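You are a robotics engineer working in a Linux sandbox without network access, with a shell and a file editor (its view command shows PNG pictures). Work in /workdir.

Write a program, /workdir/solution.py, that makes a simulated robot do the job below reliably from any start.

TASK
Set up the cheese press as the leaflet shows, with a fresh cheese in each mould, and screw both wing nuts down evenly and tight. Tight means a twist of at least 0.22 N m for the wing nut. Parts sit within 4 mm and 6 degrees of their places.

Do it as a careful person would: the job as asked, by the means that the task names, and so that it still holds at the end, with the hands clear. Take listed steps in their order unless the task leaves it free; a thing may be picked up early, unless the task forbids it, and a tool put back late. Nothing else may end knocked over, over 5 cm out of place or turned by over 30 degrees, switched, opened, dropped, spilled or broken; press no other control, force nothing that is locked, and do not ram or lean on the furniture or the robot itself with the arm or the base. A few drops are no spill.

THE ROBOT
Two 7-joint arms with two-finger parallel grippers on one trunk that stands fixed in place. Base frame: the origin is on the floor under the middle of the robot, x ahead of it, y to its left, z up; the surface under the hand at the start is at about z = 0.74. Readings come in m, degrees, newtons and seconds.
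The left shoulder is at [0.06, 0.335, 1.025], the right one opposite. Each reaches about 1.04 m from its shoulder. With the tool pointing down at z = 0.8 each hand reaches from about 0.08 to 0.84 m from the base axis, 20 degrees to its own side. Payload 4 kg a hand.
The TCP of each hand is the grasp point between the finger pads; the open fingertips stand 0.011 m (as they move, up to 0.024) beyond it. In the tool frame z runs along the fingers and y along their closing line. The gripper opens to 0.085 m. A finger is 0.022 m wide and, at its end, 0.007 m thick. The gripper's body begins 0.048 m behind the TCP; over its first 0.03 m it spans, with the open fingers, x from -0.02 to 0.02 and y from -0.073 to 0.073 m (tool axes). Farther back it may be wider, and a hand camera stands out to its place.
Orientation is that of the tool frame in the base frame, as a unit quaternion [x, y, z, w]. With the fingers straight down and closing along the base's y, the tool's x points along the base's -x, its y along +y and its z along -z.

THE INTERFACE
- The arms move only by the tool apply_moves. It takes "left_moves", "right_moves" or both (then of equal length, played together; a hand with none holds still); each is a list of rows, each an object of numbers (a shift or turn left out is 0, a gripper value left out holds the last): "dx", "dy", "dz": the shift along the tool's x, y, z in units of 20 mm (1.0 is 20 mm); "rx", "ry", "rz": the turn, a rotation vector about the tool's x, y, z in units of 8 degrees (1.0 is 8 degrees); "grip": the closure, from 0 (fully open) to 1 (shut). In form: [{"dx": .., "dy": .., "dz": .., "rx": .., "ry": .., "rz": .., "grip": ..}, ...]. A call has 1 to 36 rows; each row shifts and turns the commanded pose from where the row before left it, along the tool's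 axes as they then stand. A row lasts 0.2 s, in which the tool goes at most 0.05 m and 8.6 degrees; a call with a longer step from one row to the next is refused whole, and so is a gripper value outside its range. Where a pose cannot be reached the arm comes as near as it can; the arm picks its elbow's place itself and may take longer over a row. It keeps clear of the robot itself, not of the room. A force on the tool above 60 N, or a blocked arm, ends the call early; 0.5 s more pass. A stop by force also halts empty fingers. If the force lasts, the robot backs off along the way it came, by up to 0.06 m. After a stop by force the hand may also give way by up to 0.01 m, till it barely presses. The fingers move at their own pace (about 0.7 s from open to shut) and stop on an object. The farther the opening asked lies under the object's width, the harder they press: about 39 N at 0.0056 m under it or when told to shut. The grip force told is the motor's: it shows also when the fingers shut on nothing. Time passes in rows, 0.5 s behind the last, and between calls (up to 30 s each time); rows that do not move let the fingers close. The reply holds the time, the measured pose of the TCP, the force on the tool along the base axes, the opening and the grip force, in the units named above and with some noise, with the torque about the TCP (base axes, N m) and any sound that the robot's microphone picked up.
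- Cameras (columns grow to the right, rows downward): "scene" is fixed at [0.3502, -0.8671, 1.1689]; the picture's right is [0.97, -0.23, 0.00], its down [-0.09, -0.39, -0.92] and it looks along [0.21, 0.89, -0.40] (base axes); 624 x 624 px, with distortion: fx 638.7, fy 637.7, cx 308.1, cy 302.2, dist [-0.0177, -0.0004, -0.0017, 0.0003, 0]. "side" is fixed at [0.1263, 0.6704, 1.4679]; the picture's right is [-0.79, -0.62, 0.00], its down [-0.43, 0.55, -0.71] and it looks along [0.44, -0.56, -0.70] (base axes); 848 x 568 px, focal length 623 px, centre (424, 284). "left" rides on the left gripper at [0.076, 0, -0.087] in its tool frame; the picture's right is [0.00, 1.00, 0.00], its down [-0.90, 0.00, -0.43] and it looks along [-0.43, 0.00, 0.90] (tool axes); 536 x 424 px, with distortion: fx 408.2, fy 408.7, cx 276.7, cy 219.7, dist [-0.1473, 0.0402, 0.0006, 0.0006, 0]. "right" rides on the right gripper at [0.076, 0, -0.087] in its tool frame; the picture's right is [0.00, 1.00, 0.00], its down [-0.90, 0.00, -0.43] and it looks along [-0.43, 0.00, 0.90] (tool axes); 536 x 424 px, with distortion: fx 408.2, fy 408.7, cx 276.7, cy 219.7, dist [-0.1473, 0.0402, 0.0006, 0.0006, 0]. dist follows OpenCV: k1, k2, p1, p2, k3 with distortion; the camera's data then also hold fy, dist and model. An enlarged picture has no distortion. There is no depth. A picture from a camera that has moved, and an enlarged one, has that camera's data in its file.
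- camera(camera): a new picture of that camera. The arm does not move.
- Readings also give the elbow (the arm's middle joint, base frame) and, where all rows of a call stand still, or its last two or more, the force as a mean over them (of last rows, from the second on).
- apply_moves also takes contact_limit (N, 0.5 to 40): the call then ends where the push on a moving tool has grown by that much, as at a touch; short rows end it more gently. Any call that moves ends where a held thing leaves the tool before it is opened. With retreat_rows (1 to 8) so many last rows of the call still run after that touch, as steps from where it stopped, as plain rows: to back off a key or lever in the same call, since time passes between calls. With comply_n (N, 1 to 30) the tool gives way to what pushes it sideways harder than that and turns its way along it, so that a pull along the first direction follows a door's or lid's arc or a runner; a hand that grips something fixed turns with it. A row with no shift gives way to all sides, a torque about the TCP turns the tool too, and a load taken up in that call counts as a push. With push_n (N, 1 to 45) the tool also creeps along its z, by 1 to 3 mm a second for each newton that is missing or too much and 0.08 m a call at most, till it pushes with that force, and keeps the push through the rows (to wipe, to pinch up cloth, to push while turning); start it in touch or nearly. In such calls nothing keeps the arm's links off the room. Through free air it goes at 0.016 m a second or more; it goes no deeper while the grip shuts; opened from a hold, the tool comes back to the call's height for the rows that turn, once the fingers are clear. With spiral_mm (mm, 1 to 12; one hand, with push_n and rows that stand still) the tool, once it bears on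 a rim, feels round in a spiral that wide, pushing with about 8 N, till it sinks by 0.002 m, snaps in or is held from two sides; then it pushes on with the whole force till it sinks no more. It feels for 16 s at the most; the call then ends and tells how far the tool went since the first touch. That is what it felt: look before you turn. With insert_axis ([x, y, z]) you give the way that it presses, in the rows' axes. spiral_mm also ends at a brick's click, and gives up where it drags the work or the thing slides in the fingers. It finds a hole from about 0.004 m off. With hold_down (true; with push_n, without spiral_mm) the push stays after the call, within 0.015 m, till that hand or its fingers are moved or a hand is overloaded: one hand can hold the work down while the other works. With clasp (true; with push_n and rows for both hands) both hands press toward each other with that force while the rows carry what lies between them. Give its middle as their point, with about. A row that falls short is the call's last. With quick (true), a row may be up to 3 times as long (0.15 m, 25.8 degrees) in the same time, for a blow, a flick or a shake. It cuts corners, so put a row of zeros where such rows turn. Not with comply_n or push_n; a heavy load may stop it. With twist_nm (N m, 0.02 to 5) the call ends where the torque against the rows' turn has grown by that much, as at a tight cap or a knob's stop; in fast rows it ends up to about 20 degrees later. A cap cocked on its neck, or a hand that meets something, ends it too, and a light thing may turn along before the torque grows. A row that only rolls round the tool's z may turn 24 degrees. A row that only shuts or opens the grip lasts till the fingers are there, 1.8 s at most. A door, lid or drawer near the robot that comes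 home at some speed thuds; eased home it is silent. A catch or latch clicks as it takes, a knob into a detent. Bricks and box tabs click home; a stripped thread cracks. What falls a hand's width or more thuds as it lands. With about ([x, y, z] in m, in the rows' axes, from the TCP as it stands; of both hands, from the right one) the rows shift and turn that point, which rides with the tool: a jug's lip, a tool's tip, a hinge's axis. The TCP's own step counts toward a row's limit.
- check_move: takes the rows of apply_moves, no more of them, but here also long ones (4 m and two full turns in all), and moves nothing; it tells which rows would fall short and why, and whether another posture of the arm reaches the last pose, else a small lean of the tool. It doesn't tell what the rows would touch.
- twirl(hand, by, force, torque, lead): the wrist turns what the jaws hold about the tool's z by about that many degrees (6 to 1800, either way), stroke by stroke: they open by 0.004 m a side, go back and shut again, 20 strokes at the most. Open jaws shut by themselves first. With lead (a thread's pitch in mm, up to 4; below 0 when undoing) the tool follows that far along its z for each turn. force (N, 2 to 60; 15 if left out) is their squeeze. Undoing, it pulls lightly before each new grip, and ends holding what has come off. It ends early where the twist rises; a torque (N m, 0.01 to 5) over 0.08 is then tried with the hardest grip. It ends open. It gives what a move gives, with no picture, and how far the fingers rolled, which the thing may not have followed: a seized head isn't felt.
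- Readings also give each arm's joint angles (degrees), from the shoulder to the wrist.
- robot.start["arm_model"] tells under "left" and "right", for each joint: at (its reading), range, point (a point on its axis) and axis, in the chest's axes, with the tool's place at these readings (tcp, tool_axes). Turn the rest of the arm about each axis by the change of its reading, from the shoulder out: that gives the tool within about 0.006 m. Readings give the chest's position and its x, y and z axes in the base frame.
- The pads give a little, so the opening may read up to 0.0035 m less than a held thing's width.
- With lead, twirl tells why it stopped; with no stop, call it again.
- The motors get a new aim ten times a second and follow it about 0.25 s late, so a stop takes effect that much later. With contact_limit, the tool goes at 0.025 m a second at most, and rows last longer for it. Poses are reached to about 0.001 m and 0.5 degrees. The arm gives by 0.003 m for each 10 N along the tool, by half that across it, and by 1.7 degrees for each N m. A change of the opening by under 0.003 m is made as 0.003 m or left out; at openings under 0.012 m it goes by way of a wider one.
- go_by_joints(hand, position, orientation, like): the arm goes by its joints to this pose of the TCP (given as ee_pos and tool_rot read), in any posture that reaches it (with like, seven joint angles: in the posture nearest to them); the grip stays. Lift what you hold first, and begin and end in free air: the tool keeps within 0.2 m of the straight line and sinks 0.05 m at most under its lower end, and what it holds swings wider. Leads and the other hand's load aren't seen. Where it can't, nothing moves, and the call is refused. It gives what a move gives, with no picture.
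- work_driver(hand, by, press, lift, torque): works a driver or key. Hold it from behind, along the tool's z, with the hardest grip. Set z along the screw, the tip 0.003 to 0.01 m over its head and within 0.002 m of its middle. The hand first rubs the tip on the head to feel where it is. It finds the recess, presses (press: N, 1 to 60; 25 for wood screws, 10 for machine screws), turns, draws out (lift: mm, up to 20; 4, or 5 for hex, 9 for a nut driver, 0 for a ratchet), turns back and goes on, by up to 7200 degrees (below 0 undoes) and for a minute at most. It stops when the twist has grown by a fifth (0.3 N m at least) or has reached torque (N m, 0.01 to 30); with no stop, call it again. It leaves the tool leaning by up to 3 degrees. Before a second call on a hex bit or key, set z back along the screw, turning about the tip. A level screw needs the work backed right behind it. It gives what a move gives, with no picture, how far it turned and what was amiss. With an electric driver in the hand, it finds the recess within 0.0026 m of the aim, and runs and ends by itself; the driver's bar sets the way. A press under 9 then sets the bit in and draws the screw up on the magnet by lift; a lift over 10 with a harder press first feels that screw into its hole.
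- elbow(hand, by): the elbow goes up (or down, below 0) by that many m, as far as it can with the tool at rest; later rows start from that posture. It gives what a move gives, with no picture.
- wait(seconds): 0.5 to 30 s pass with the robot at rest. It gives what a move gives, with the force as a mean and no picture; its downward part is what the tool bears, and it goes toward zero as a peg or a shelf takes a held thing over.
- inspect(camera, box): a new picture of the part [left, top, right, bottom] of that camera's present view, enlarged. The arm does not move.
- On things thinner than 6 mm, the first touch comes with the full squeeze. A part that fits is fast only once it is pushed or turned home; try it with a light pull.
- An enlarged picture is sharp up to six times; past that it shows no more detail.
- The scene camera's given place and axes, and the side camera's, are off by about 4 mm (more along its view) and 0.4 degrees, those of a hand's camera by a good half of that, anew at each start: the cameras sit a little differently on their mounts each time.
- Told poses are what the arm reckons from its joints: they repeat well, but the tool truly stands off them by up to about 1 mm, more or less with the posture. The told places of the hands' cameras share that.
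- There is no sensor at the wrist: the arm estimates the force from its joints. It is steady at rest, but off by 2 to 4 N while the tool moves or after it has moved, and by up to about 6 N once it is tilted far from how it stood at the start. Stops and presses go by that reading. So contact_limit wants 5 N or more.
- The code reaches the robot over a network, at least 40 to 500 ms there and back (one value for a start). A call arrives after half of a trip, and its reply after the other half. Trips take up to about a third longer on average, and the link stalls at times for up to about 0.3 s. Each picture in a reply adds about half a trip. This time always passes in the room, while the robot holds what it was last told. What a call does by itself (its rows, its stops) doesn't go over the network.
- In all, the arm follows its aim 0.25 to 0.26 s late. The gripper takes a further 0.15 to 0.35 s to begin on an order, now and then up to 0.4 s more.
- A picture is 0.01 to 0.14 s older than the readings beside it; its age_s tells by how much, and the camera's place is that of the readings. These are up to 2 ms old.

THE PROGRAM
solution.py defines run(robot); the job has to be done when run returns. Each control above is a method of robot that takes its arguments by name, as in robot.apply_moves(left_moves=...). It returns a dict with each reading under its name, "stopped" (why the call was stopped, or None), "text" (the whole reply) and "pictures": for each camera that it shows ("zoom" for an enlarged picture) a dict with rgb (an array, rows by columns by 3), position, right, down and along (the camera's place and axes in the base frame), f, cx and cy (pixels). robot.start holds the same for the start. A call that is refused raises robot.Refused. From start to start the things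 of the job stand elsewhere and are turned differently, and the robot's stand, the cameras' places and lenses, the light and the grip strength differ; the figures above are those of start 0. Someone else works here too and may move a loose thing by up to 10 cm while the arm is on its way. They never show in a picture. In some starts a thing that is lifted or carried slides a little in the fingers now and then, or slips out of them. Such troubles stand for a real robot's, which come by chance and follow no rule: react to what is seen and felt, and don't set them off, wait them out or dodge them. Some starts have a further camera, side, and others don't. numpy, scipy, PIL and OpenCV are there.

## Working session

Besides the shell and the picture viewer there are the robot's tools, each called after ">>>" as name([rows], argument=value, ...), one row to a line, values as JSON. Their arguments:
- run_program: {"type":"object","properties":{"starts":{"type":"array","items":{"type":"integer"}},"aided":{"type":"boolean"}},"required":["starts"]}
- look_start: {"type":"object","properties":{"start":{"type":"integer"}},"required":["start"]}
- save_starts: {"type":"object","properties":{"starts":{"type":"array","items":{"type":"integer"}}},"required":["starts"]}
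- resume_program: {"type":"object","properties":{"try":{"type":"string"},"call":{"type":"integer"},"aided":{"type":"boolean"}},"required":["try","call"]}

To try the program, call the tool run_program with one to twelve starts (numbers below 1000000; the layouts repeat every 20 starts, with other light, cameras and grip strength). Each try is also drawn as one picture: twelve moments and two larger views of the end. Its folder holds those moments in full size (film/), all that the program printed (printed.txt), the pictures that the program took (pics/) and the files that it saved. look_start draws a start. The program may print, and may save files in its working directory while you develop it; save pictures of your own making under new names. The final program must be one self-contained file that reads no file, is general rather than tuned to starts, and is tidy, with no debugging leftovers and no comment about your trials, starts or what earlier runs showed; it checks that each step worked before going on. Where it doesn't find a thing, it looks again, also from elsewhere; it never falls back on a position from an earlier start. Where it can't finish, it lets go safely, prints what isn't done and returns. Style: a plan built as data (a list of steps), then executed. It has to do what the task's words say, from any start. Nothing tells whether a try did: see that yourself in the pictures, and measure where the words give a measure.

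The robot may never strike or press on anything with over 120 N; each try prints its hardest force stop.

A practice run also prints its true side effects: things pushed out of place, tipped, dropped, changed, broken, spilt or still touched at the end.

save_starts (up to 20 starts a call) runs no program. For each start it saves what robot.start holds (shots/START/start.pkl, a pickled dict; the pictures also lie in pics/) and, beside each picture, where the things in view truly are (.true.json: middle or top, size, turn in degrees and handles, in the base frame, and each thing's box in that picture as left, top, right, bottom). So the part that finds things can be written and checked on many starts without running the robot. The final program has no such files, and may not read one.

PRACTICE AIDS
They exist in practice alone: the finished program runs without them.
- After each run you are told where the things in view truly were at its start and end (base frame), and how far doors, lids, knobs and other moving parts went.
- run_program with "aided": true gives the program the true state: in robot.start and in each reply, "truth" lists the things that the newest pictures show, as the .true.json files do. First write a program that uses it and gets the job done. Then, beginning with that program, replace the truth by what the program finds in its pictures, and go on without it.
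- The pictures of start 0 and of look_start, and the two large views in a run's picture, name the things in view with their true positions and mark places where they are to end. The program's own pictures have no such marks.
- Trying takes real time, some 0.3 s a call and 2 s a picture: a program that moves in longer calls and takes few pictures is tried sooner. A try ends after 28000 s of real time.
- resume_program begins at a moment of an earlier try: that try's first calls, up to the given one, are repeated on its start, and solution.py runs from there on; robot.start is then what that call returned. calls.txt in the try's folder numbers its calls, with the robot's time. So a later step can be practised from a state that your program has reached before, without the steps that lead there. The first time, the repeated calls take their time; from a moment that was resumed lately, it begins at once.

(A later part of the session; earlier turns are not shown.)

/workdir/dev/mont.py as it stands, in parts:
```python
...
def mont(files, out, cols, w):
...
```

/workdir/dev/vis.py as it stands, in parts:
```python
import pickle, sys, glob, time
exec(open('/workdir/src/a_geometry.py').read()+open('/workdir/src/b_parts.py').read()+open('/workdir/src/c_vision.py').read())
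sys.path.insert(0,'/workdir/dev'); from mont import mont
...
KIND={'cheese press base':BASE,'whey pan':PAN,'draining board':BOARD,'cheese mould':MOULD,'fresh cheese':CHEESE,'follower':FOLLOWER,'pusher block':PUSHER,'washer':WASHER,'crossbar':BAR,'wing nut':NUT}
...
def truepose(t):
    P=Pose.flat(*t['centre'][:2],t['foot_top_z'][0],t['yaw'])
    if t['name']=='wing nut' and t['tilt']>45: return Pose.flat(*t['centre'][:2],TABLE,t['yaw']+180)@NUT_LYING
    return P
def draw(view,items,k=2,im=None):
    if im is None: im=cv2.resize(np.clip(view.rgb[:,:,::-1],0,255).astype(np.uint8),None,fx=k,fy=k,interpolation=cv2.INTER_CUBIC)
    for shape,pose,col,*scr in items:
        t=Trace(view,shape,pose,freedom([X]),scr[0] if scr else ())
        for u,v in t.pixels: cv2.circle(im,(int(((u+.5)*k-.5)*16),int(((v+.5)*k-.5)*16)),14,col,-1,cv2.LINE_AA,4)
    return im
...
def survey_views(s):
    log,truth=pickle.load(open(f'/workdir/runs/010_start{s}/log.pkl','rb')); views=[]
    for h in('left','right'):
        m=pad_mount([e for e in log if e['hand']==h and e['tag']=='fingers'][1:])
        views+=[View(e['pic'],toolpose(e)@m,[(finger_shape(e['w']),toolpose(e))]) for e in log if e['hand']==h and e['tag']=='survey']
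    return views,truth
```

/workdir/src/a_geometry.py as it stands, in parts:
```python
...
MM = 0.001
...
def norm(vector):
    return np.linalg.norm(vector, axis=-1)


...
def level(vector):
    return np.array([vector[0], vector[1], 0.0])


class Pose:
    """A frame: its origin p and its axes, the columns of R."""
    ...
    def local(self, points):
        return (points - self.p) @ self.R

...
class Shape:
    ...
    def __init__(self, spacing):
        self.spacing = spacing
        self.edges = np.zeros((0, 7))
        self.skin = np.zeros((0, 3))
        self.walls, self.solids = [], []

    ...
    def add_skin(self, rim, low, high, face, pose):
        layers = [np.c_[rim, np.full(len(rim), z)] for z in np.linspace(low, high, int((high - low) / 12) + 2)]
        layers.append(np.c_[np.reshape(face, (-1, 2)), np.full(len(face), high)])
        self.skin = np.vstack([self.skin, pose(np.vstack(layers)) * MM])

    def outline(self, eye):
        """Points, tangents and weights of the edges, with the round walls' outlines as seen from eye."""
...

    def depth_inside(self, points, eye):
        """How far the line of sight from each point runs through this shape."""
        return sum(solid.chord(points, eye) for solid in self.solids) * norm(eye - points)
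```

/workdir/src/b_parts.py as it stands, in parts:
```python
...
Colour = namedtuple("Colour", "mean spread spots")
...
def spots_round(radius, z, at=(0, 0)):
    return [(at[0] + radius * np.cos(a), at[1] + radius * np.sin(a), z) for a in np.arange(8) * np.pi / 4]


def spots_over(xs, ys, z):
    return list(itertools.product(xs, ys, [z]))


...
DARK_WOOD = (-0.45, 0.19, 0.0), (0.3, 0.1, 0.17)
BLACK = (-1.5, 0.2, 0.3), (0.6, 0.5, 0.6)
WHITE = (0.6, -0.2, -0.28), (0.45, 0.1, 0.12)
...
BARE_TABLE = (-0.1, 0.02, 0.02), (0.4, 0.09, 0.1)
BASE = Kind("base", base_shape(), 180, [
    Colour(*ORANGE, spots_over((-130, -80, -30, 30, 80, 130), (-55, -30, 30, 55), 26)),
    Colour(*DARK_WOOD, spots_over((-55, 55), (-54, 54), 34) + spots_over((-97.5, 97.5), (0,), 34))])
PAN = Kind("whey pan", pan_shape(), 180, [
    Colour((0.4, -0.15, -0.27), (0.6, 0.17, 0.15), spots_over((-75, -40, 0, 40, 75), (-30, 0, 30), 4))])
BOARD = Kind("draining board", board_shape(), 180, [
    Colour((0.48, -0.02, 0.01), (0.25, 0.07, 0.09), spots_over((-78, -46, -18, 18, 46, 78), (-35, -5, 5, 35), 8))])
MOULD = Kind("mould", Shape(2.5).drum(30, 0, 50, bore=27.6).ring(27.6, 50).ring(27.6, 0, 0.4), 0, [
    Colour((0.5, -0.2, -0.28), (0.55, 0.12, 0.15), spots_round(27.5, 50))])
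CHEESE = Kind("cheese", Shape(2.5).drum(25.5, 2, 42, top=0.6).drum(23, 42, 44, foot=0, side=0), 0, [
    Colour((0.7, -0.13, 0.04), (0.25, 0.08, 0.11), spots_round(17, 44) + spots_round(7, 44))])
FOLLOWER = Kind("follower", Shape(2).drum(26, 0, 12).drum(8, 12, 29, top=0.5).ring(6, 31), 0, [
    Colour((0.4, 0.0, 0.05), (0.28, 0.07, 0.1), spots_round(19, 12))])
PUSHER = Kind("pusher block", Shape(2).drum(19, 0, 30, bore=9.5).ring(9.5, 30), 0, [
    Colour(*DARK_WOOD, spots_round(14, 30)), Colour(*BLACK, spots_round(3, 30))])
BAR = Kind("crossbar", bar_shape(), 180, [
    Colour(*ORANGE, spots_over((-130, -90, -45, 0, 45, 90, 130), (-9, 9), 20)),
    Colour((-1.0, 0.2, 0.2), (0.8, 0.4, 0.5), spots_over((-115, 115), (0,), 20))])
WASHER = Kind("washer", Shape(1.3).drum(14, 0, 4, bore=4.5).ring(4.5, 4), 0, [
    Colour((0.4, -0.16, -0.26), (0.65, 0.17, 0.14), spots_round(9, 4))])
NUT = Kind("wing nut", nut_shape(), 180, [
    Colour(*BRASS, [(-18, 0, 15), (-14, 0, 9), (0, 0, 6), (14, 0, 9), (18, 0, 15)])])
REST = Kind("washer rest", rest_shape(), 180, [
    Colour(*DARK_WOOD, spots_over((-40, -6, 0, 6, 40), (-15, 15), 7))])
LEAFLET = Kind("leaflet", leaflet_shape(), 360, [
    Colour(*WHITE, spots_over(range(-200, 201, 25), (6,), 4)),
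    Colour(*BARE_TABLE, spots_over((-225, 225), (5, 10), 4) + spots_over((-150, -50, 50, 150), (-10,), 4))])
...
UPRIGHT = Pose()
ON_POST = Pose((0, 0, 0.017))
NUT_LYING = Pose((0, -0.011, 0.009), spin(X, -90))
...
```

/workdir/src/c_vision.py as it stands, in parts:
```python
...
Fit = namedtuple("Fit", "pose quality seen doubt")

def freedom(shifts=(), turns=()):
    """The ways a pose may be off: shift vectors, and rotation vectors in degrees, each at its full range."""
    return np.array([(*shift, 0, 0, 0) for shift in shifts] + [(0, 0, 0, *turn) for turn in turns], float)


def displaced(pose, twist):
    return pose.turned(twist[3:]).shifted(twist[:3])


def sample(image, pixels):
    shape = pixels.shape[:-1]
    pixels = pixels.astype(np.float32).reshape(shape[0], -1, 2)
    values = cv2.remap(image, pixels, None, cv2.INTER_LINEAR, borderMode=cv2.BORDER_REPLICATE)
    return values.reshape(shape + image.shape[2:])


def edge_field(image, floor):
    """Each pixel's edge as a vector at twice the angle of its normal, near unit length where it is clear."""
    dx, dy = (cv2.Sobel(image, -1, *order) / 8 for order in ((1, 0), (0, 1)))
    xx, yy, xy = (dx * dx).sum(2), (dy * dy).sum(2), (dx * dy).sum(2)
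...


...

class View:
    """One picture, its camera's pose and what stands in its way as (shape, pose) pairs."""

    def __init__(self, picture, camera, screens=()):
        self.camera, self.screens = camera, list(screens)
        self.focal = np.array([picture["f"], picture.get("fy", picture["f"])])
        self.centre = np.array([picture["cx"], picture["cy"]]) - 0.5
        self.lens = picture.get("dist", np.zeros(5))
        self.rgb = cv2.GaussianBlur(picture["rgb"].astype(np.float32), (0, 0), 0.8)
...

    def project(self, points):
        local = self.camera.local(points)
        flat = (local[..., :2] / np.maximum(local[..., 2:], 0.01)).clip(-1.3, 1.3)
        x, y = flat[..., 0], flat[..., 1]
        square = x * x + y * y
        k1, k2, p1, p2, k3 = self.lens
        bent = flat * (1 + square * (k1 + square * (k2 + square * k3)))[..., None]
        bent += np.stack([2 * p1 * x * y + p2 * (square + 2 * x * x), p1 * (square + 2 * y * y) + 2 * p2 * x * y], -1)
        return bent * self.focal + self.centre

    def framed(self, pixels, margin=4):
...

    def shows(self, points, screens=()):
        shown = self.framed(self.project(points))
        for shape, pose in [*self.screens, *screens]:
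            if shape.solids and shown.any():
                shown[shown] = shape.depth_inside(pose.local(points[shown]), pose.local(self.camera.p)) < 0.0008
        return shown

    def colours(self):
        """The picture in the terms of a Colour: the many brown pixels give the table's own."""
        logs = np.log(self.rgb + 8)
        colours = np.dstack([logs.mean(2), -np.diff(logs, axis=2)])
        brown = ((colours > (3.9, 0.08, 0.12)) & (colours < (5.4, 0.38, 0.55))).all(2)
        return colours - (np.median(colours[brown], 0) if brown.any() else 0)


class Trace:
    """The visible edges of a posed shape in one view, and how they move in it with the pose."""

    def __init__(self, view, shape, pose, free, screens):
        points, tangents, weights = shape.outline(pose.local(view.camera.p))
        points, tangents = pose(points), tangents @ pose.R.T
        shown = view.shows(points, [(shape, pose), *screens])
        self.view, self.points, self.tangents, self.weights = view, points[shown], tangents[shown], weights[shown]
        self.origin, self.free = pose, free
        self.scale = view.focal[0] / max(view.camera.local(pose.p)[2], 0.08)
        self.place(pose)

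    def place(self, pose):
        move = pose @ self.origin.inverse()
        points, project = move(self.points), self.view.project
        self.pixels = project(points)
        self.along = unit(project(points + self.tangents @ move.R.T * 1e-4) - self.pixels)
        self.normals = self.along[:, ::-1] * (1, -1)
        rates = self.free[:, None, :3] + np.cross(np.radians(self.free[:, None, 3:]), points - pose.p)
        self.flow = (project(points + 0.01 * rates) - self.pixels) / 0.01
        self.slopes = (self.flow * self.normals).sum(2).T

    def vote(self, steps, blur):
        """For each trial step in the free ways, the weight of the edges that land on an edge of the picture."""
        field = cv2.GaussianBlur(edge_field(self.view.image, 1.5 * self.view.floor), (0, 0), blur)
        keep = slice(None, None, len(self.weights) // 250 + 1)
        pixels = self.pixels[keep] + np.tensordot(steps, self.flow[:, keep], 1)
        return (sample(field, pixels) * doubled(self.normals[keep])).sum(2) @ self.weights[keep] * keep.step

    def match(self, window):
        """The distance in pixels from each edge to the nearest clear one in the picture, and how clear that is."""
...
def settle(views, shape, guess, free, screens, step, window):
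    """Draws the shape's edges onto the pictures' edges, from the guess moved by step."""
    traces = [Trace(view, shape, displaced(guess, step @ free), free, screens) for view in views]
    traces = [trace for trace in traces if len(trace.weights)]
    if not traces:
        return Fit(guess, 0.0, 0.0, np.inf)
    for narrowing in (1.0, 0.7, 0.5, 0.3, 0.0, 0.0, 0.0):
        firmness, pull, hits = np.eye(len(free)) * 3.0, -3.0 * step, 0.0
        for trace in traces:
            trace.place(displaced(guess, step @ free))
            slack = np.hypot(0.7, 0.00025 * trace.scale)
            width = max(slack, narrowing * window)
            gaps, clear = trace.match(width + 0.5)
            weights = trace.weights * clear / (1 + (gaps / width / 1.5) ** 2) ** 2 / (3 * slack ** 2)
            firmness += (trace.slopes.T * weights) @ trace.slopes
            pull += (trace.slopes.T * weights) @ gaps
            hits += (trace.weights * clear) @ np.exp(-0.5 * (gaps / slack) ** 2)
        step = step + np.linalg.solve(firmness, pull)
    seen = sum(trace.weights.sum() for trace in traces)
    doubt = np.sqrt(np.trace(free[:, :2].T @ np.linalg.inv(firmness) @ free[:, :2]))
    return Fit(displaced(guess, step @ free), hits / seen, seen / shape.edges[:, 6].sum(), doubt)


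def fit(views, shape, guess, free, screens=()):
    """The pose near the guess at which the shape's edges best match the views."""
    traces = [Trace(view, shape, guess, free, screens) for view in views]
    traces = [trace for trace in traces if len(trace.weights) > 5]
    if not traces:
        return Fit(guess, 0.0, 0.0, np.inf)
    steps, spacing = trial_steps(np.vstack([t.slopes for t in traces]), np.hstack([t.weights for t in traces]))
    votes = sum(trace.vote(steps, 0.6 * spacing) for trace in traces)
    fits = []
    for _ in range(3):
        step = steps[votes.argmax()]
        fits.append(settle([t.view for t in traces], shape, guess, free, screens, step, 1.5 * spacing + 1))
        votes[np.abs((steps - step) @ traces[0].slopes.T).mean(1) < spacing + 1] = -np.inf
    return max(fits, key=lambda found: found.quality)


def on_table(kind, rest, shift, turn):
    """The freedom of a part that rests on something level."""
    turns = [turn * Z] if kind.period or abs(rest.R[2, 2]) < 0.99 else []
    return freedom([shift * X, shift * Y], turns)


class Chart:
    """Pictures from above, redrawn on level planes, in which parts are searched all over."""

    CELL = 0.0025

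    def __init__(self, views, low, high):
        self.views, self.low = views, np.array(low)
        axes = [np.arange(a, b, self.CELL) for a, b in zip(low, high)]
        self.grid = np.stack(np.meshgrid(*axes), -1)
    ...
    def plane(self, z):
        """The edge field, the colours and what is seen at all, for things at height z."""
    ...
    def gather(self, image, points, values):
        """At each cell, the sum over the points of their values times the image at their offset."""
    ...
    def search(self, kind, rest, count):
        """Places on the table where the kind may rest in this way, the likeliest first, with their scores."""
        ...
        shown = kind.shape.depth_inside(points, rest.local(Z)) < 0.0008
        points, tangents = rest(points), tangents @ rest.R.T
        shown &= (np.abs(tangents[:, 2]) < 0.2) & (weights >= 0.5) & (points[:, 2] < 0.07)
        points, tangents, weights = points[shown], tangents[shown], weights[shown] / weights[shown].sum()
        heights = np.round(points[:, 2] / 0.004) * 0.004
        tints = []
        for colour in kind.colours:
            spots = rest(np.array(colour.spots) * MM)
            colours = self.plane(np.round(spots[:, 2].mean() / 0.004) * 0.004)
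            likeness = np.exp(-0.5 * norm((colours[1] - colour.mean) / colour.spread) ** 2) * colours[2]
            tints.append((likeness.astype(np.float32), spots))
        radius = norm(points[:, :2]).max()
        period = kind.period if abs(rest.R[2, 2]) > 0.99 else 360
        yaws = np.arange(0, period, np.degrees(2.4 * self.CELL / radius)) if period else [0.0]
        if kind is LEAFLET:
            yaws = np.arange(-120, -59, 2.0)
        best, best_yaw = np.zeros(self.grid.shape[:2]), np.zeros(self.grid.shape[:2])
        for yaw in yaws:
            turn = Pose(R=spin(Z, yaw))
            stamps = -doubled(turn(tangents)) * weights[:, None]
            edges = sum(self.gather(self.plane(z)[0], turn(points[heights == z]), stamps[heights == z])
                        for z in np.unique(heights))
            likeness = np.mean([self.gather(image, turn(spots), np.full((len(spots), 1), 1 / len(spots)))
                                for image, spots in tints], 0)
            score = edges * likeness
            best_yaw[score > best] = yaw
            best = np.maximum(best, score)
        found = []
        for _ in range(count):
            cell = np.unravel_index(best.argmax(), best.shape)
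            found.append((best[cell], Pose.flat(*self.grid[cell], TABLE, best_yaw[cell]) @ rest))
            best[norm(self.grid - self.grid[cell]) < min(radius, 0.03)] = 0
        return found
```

```bash
cd /workdir && python3 - <<'E'
s=open('src/c_vision.py').read()
s=s.replace('''def freedom(shifts=(), turns=()):
    """The ways a pose may be off: shift vectors, and rotation vectors in degrees, each at its full range."""
    return np.array([(*shift, 0, 0, 0) for shift in shifts] + [(0, 0, 0, *turn) for turn in turns], float)
''','''def freedom(shifts=(), turns=(), lever=(0, 0, 0)):
    """The ways a pose may be off, each at its full range: shifts, and turns about a point lever behind it."""
    rows = [(*shift, 0, 0, 0) for shift in shifts] + [(*np.cross(np.radians(turn), lever), *turn) for turn in turns]
    return np.array(rows, float)
''')
a=s.index("class View:"); b=s.index("    def project(self, points)")
s=s[:a]+'''def camera_pose(picture):
    u, _, v = np.linalg.svd(np.c_[picture["right"], picture["down"], picture["along"]])
    return Pose(picture["position"], u @ v)


class Sight:
    """What the camera of a picture can see from a pose; screens are the (shape, pose) pairs in its way."""

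    def __init__(self, picture, camera, screens=()):
        self.camera, self.screens = camera, list(screens)
        self.focal = np.array([picture["f"], picture.get("fy", picture["f"])])
        self.centre = np.array([picture["cx"], picture["cy"]]) - 0.5
        self.lens = picture.get("dist", np.zeros(5))
        self.size = np.array(picture["rgb"].shape[1::-1])

'''+s[b:]
a=s.index("    def shows(self"); b=s.index("class Trace:")
s=s[:a]+'''    def shows(self, points, screens=()):
        shown = self.framed(self.project(points))
        for shape, pose in [*self.screens, *screens]:
            if not shown.any():
                break
            ends, eye = pose.local(points[shown]), pose.local(self.camera.p)
            if shape.may_hide(ends, eye):
                shown[shown] = shape.depth_inside(ends, eye) < 0.0008
        return shown


class View(Sight):
    """A sight with its picture."""

    def __init__(self, picture, camera, screens=()):
        super().__init__(picture, camera, screens)
        self.rgb = cv2.GaussianBlur(picture["rgb"].astype(np.float32), (0, 0), 0.8)
        self.image = np.log(self.rgb + 40)
        self.floor = max(0.02, 3 * np.median(norm(cv2.Sobel(self.image, -1, 1, 0) / 8)))
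        self.field = edge_field(self.image, 1.5 * self.floor)

    def colours(self):
        """The picture in the terms of a Colour: the many brown pixels give the table's own."""
        logs = np.log(self.rgb + 8)
        colours = np.dstack([logs.mean(2), -np.diff(logs, axis=2)])
        brown = ((colours > (3.9, 0.08, 0.12)) & (colours < (5.4, 0.38, 0.55))).all(2)
        return colours - (np.median(colours[brown], 0) if brown.any() else 0)


def likeness(colours, colour):
    """From 0 to 1, how well colours match, allowing for the darker, warmer light in the shade."""
    off, shade = (colours - colour.mean) / colour.spread, np.array([-0.25, 0.1, 0.12]) / colour.spread
    distance = (off ** 2).sum(-1) - (off @ shade) ** 2 / (1 + shade @ shade)
    return (1 + distance / 6) ** -3.0


'''+s[b:]
s=s.replace("cv2.GaussianBlur(edge_field(self.view.image, 1.5 * self.view.floor), (0, 0), blur)","cv2.GaussianBlur(self.view.field, (0, 0), blur)")
s=s.replace('''        self.scale = view.focal[0] / max(view.camera.local(pose.p)[2], 0.08)
''','''        self.slack = np.hypot(0.7, 0.00025 * view.focal[0] / max(norm(view.camera.p - pose.p), 0.08))
''')
s=s.replace('''        rates = self.free[:, None, :3] + np.cross(np.radians(self.free[:, None, 3:]), points - pose.p)
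        self.flow = (project(points + 0.01 * rates) - self.pixels) / 0.01
        self.slopes = (self.flow * self.normals).sum(2).T
''','''        self.flow = (project(points + 0.01 * motions(self.free, points - pose.p)) - self.pixels) / 0.01
        self.slopes = (self.flow * self.normals).sum(2).T

    def firmness(self, shares=1.0):
        return (self.slopes.T * self.weights * shares) @ self.slopes / (3 * self.slack ** 2)
''')
s=s.replace('''def sample(image, pixels):''','''def motions(free, levers):
    return free[:, None, :3] + np.cross(np.radians(free[:, None, 3:]), levers)


def doubt_of(shape, pose, free, firmness):
    """How far the shape's edges may be off, in the mean."""
    moves = motions(free, shape.edges[:, :3] @ pose.R.T)
    metric = np.einsum("inc,jnc->ij", moves, moves) / moves.shape[1]
    return np.sqrt(np.trace(np.linalg.solve(firmness + 3 * np.eye(len(free)), metric)))


def sample(image, pixels):''')
a=s.index("    for narrowing in"); b=s.index("def fit(views")
s=s[:a]+'''    for narrowing in (1.0, 0.7, 0.5, 0.3, 0.0, 0.0, 0.0):
        firmness, pull, hits = 0.0, -3.0 * step, 0.0
        for trace in traces:
            trace.place(displaced(guess, step @ free))
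            width = max(trace.slack, narrowing * window)
            gaps, clear = trace.match(width + 0.5)
            shares = clear / (1 + (gaps / width / 1.5) ** 2) ** 2
            firmness += trace.firmness(shares)
            pull += (trace.slopes.T * trace.weights * shares) @ gaps / (3 * trace.slack ** 2)
            hits += (trace.weights * clear) @ np.exp(-0.5 * (gaps / trace.slack) ** 2)
        step = step + np.linalg.solve(firmness + 3 * np.eye(len(free)), pull)
    seen = sum(trace.weights.sum() for trace in traces)
    return Fit(displaced(guess, step @ free), hits / (seen + 3), seen / shape.edges[:, 6].sum(),
               doubt_of(shape, guess, free, firmness))


'''+s[b:]
s=s.replace('''    fits = []
    for _ in range(3):
        step = steps[votes.argmax()]
        fits.append(settle([t.view for t in traces], shape, guess, free, screens, step, 1.5 * spacing + 1))
''','''    views = [trace.view for trace in traces]
    fits = [settle(views, shape, guess, free, screens, 0 * steps[0], 3.0)]
    for _ in range(3):
        step = steps[votes.argmax()]
        fits.append(settle(views, shape, guess, free, screens, step, 1.5 * spacing + 1))
''')
a=s.index("def on_table("); b=s.index("class Chart:")
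s=s[:a]+'''def on_table(kind, rest, shift, turn):
    """The freedom of a part that rests on something level."""
    return freedom([shift * X, shift * Y], [turn * Z] if kind.period or rest.tilt else [])


'''+s[b:]
s=s.replace('''            colours = self.plane(np.round(spots[:, 2].mean() / 0.004) * 0.004)
            likeness = np.exp(-0.5 * norm((colours[1] - colour.mean) / colour.spread) ** 2) * colours[2]
            tints.append((likeness.astype(np.float32), spots))
''','''            _, colours, known = self.plane(np.round(spots[:, 2].mean() / 0.004) * 0.004)
            tints.append(((likeness(colours, colour) * known).astype(np.float32), spots))
''')
s=s.replace('''            likeness = np.mean([self.gather(image, turn(spots), np.full((len(spots), 1), 1 / len(spots)))
                                for image, spots in tints], 0)
            score = edges * likeness
''','''            tones = [self.gather(image, turn(spots), np.full((len(spots), 1), 1 / len(spots))) for image, spots in tints]
            score = edges * np.prod(np.add(tones, 0.02), 0) ** (1 / len(tones))
''')
s=s.replace("period = kind.period if abs(rest.R[2, 2]) > 0.99 else 360","period = 360 if rest.tilt else kind.period")
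open('src/c_vision.py','w').write(s)

s=open('src/a_geometry.py').read()
s=s.replace('''    def depth_inside(self''','''    def may_hide(self, points, eye):
        """Whether the box round the shape meets the box round the lines of sight, up to the shape's top."""
        if not len(self.skin):
            return bool(self.solids)
        low, high = self.bounds
        tops = points + (eye - points) * ((high[2] - points[:, 2:]) / (eye[2] - points[:, 2:])).clip(0, 1)
        ends = np.vstack([points, tops if eye[2] > high[2] else eye])
        return (ends.min(0) < high).all() and (ends.max(0) > low).all()

    def depth_inside(self''')
s=s.replace('''        self.skin = np.vstack([self.skin, pose(np.vstack(layers)) * MM])
''','''        self.skin = np.vstack([self.skin, pose(np.vstack(layers)) * MM])
        self.bounds = np.array([self.skin.min(0), self.skin.max(0)])
''').replace("        self.skin = np.zeros((0, 3))\n","        self.skin, self.bounds = np.zeros((0, 3)), None\n")
open('src/a_geometry.py','w').write(s)

s=open('src/b_parts.py').read()
s=s.replace("BLACK = (-1.5, 0.2, 0.3), (0.6, 0.5, 0.6)","BLACK = (-1.9, 0.35, 0.1), (0.6, 0.4, 0.5)")
s=s.replace("Colour((-1.0, 0.2, 0.2), (0.8, 0.4, 0.5), spots_over((-115, 115)","Colour((-1.2, 0.3, 0.3), (0.8, 0.4, 0.5), spots_over((-115, 115)")
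s=s.replace("Colour(*DARK_WOOD, spots_round(14, 30)), Colour(*BLACK, spots_round(3, 30))])","Colour(*DARK_WOOD, spots_round(14, 30)), Colour(*BLACK, spots_round(3, 30)), Colour(*BARE_TABLE, spots_round(34, 0))])")
s=s.replace("Colour((0.4, 0.0, 0.05), (0.28, 0.07, 0.1), spots_round(19, 12))])","Colour((0.42, 0.0, 0.05), (0.2, 0.05, 0.08), spots_round(19, 12)), Colour(*BARE_TABLE, spots_round(36, 0))])")
s=s.replace("Colour(*DARK_WOOD, spots_over((-40, -6, 0, 6, 40), (-15, 15), 7))])","Colour(*DARK_WOOD, spots_over((-40, -6, 0, 6, 40), (-15, 15), 8)),\n    Colour(*BARE_TABLE, spots_over((-56, 56), (-15, 0, 15), 0) + spots_over((-30, 0, 30), (-32, 32), 0))])")
open('src/b_parts.py','w').write(s)
E
cat > dev/t6.py <<'E'
exec(open('dev/vis.py').read())
NAME={v.name:k for k,v in KIND.items()}; R={}; ims=[]
for s in map(int,sys.argv[1:]):
    views,truth=survey_views(s)
    C=Chart(views,(0.18,-0.62),(1.0,0.62)); known=[]
    for kind,rest,n in ((BASE,UPRIGHT,1),(LEAFLET,UPRIGHT,1),(BAR,UPRIGHT,1),(PAN,UPRIGHT,1),(BOARD,UPRIGHT,1),(MOULD,UPRIGHT,2),(CHEESE,UPRIGHT,2),(FOLLOWER,UPRIGHT,2),(PUSHER,UPRIGHT,2),(WASHER,ON_POST,2),(NUT,NUT_LYING,2),(REST,UPRIGHT,1)):
        c=C.search(kind,rest,n+3); T=[truepose(t) for t in truth if t['name']==NAME.get(kind.name)]; good=[];bad=[]
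        if kind is REST: T=[Pose(np.mean([t['centre'] for t in truth if t['name']=='washer'],0)*(1,1,0)+Z*.74)]
        for i,(sc,P) in enumerate(c):
            F=fit(views,kind.shape,P,on_table(kind,rest,.006,6))
            d=min([norm(F.pose.p-q.p)*1000 for q in T],default=0 if i==0 else 20)
            if d<8: good.append((sc,F.quality,d))
            elif d>40 or n==1 or 1: bad.append((sc,F.quality,d))
            if kind is LEAFLET and i==0: ims.append(draw(views[1],[(kind.shape,F.pose,(0,255,0))],1)); ims.append(draw(views[5],[(kind.shape,F.pose,(0,255,0))],1))
        g=min(good,key=lambda a:a[0]*a[1]) if len(good)>=n else (0,0,0); b=max(bad,key=lambda a:a[0]*a[1]); far=max([a for a in bad if a[2]>(45 if n==2 else 150)],key=lambda a:a[0]*a[1],default=(0,0,0))
        R.setdefault(kind.name,[]).append('%d:%.2f/%.2f/%.2f'%(s,np.sqrt(g[0]*g[1]),np.sqrt(b[0]*b[1]),np.sqrt(far[0]*far[1])))
for k,v in R.items(): print('%-14s'%k,*v)
mont(ims,'/tmp/a%s.png'%sys.argv[1],4,480)
E
export OMP_NUM_THREADS=1; (python3 dev/t6.py 0 1 3 4 6 7 > /tmp/o1 2>&1 & python3 dev/t6.py 10 12 13 16 18 19 > /tmp/o2 2>&1; wait); cat /tmp/o1 /tmp/o2
```

```text
base           0:0.53/0.21/0.00 1:0.51/0.22/0.00 3:0.50/0.20/0.00 4:0.57/0.22/0.00 6:0.57/0.21/0.00 7:0.50/0.23/0.00
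leaflet        0:0.74/0.64/0.00 1:0.69/0.57/0.00 3:0.84/0.70/0.00 4:0.70/0.60/0.00 6:0.70/0.63/0.00 7:0.63/0.52/0.00
crossbar       0:0.62/0.42/0.00 1:0.62/0.44/0.00 3:0.55/0.37/0.32 4:0.67/0.47/0.00 6:0.63/0.44/0.00 7:0.67/0.46/0.00
whey pan       0:0.60/0.38/0.31 1:0.62/0.42/0.33 3:0.64/0.39/0.34 4:0.65/0.41/0.36 6:0.59/0.40/0.37 7:0.56/0.36/0.31
draining board 0:0.53/0.22/0.00 1:0.61/0.25/0.00 3:0.50/0.21/0.00 4:0.66/0.27/0.00 6:0.56/0.22/0.00 7:0.51/0.22/0.00
mould          0:0.59/0.23/0.23 1:0.56/0.25/0.25 3:0.64/0.23/0.23 4:0.63/0.27/0.27 6:0.64/0.25/0.25 7:0.55/0.21/0.21
cheese         0:0.50/0.29/0.29 1:0.51/0.26/0.26 3:0.62/0.45/0.45 4:0.68/0.35/0.35 6:0.51/0.26/0.26 7:0.54/0.31/0.31
follower       0:0.41/0.25/0.25 1:0.54/0.27/0.27 3:0.67/0.23/0.23 4:0.65/0.31/0.31 6:0.60/0.29/0.29 7:0.46/0.26/0.26
pusher block   0:0.54/0.24/0.24 1:0.45/0.25/0.25 3:0.43/0.22/0.22 4:0.57/0.21/0.21 6:0.60/0.23/0.23 7:0.44/0.25/0.25
washer         0:0.69/0.27/0.27 1:0.71/0.32/0.32 3:0.58/0.32/0.32 4:0.75/0.27/0.27 6:0.72/0.29/0.29 7:0.60/0.27/0.27
wing nut       0:0.58/0.31/0.00 1:0.58/0.26/0.00 3:0.46/0.23/0.19 4:0.43/0.22/0.21 6:0.54/0.24/0.19 7:0.47/0.22/0.18
washer rest    0:0.44/0.40/0.40 1:0.40/0.37/0.37 3:0.34/0.39/0.39 4:0.44/0.27/0.24 6:0.49/0.31/0.27 7:0.41/0.37/0.37
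base           10:0.58/0.23/0.00 12:0.59/0.23/0.00 13:0.56/0.21/0.00 16:0.58/0.23/0.00 18:0.58/0.23/0.00 19:0.54/0.23/0.00
leaflet        10:0.68/0.59/0.00 12:0.77/0.65/0.00 13:0.81/0.68/0.00 16:0.70/0.60/0.00 18:0.75/0.65/0.00 19:0.67/0.56/0.00
crossbar       10:0.65/0.47/0.00 12:0.41/0.36/0.36 13:0.61/0.44/0.00 16:0.68/0.47/0.00 18:0.67/0.45/0.00 19:0.62/0.44/0.00
whey pan       10:0.59/0.39/0.32 12:0.63/0.39/0.33 13:0.61/0.39/0.32 16:0.64/0.36/0.33 18:0.59/0.36/0.36 19:0.64/0.41/0.31
draining board 10:0.63/0.24/0.00 12:0.61/0.23/0.00 13:0.56/0.21/0.00 16:0.64/0.28/0.00 18:0.61/0.22/0.00 19:0.57/0.25/0.00
mould          10:0.58/0.28/0.28 12:0.62/0.25/0.25 13:0.59/0.23/0.23 16:0.59/0.28/0.28 18:0.54/0.27/0.27 19:0.57/0.23/0.23
cheese         10:0.47/0.27/0.27 12:0.62/0.28/0.28 13:0.62/0.29/0.29 16:0.62/0.26/0.26 18:0.54/0.29/0.29 19:0.59/0.30/0.30
follower       10:0.46/0.29/0.29 12:0.62/0.24/0.24 13:0.57/0.24/0.24 16:0.61/0.29/0.29 18:0.53/0.23/0.23 19:0.45/0.27/0.27
pusher block   10:0.58/0.27/0.27 12:0.56/0.20/0.20 13:0.46/0.25/0.25 16:0.59/0.23/0.23 18:0.60/0.26/0.26 19:0.48/0.24/0.24
washer         10:0.76/0.31/0.31 12:0.73/0.27/0.27 13:0.66/0.26/0.26 16:0.74/0.27/0.27 18:0.68/0.27/0.27 19:0.68/0.29/0.29
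wing nut       10:0.59/0.27/0.00 12:0.58/0.25/0.18 13:0.51/0.21/0.00 16:0.52/0.25/0.21 18:0.42/0.21/0.00 19:0.44/0.22/0.20
washer rest    10:0.46/0.42/0.42 12:0.43/0.40/0.40 13:0.38/0.41/0.41 16:0.46/0.43/0.43 18:0.47/0.36/0.36 19:0.39/0.39/0.39
```

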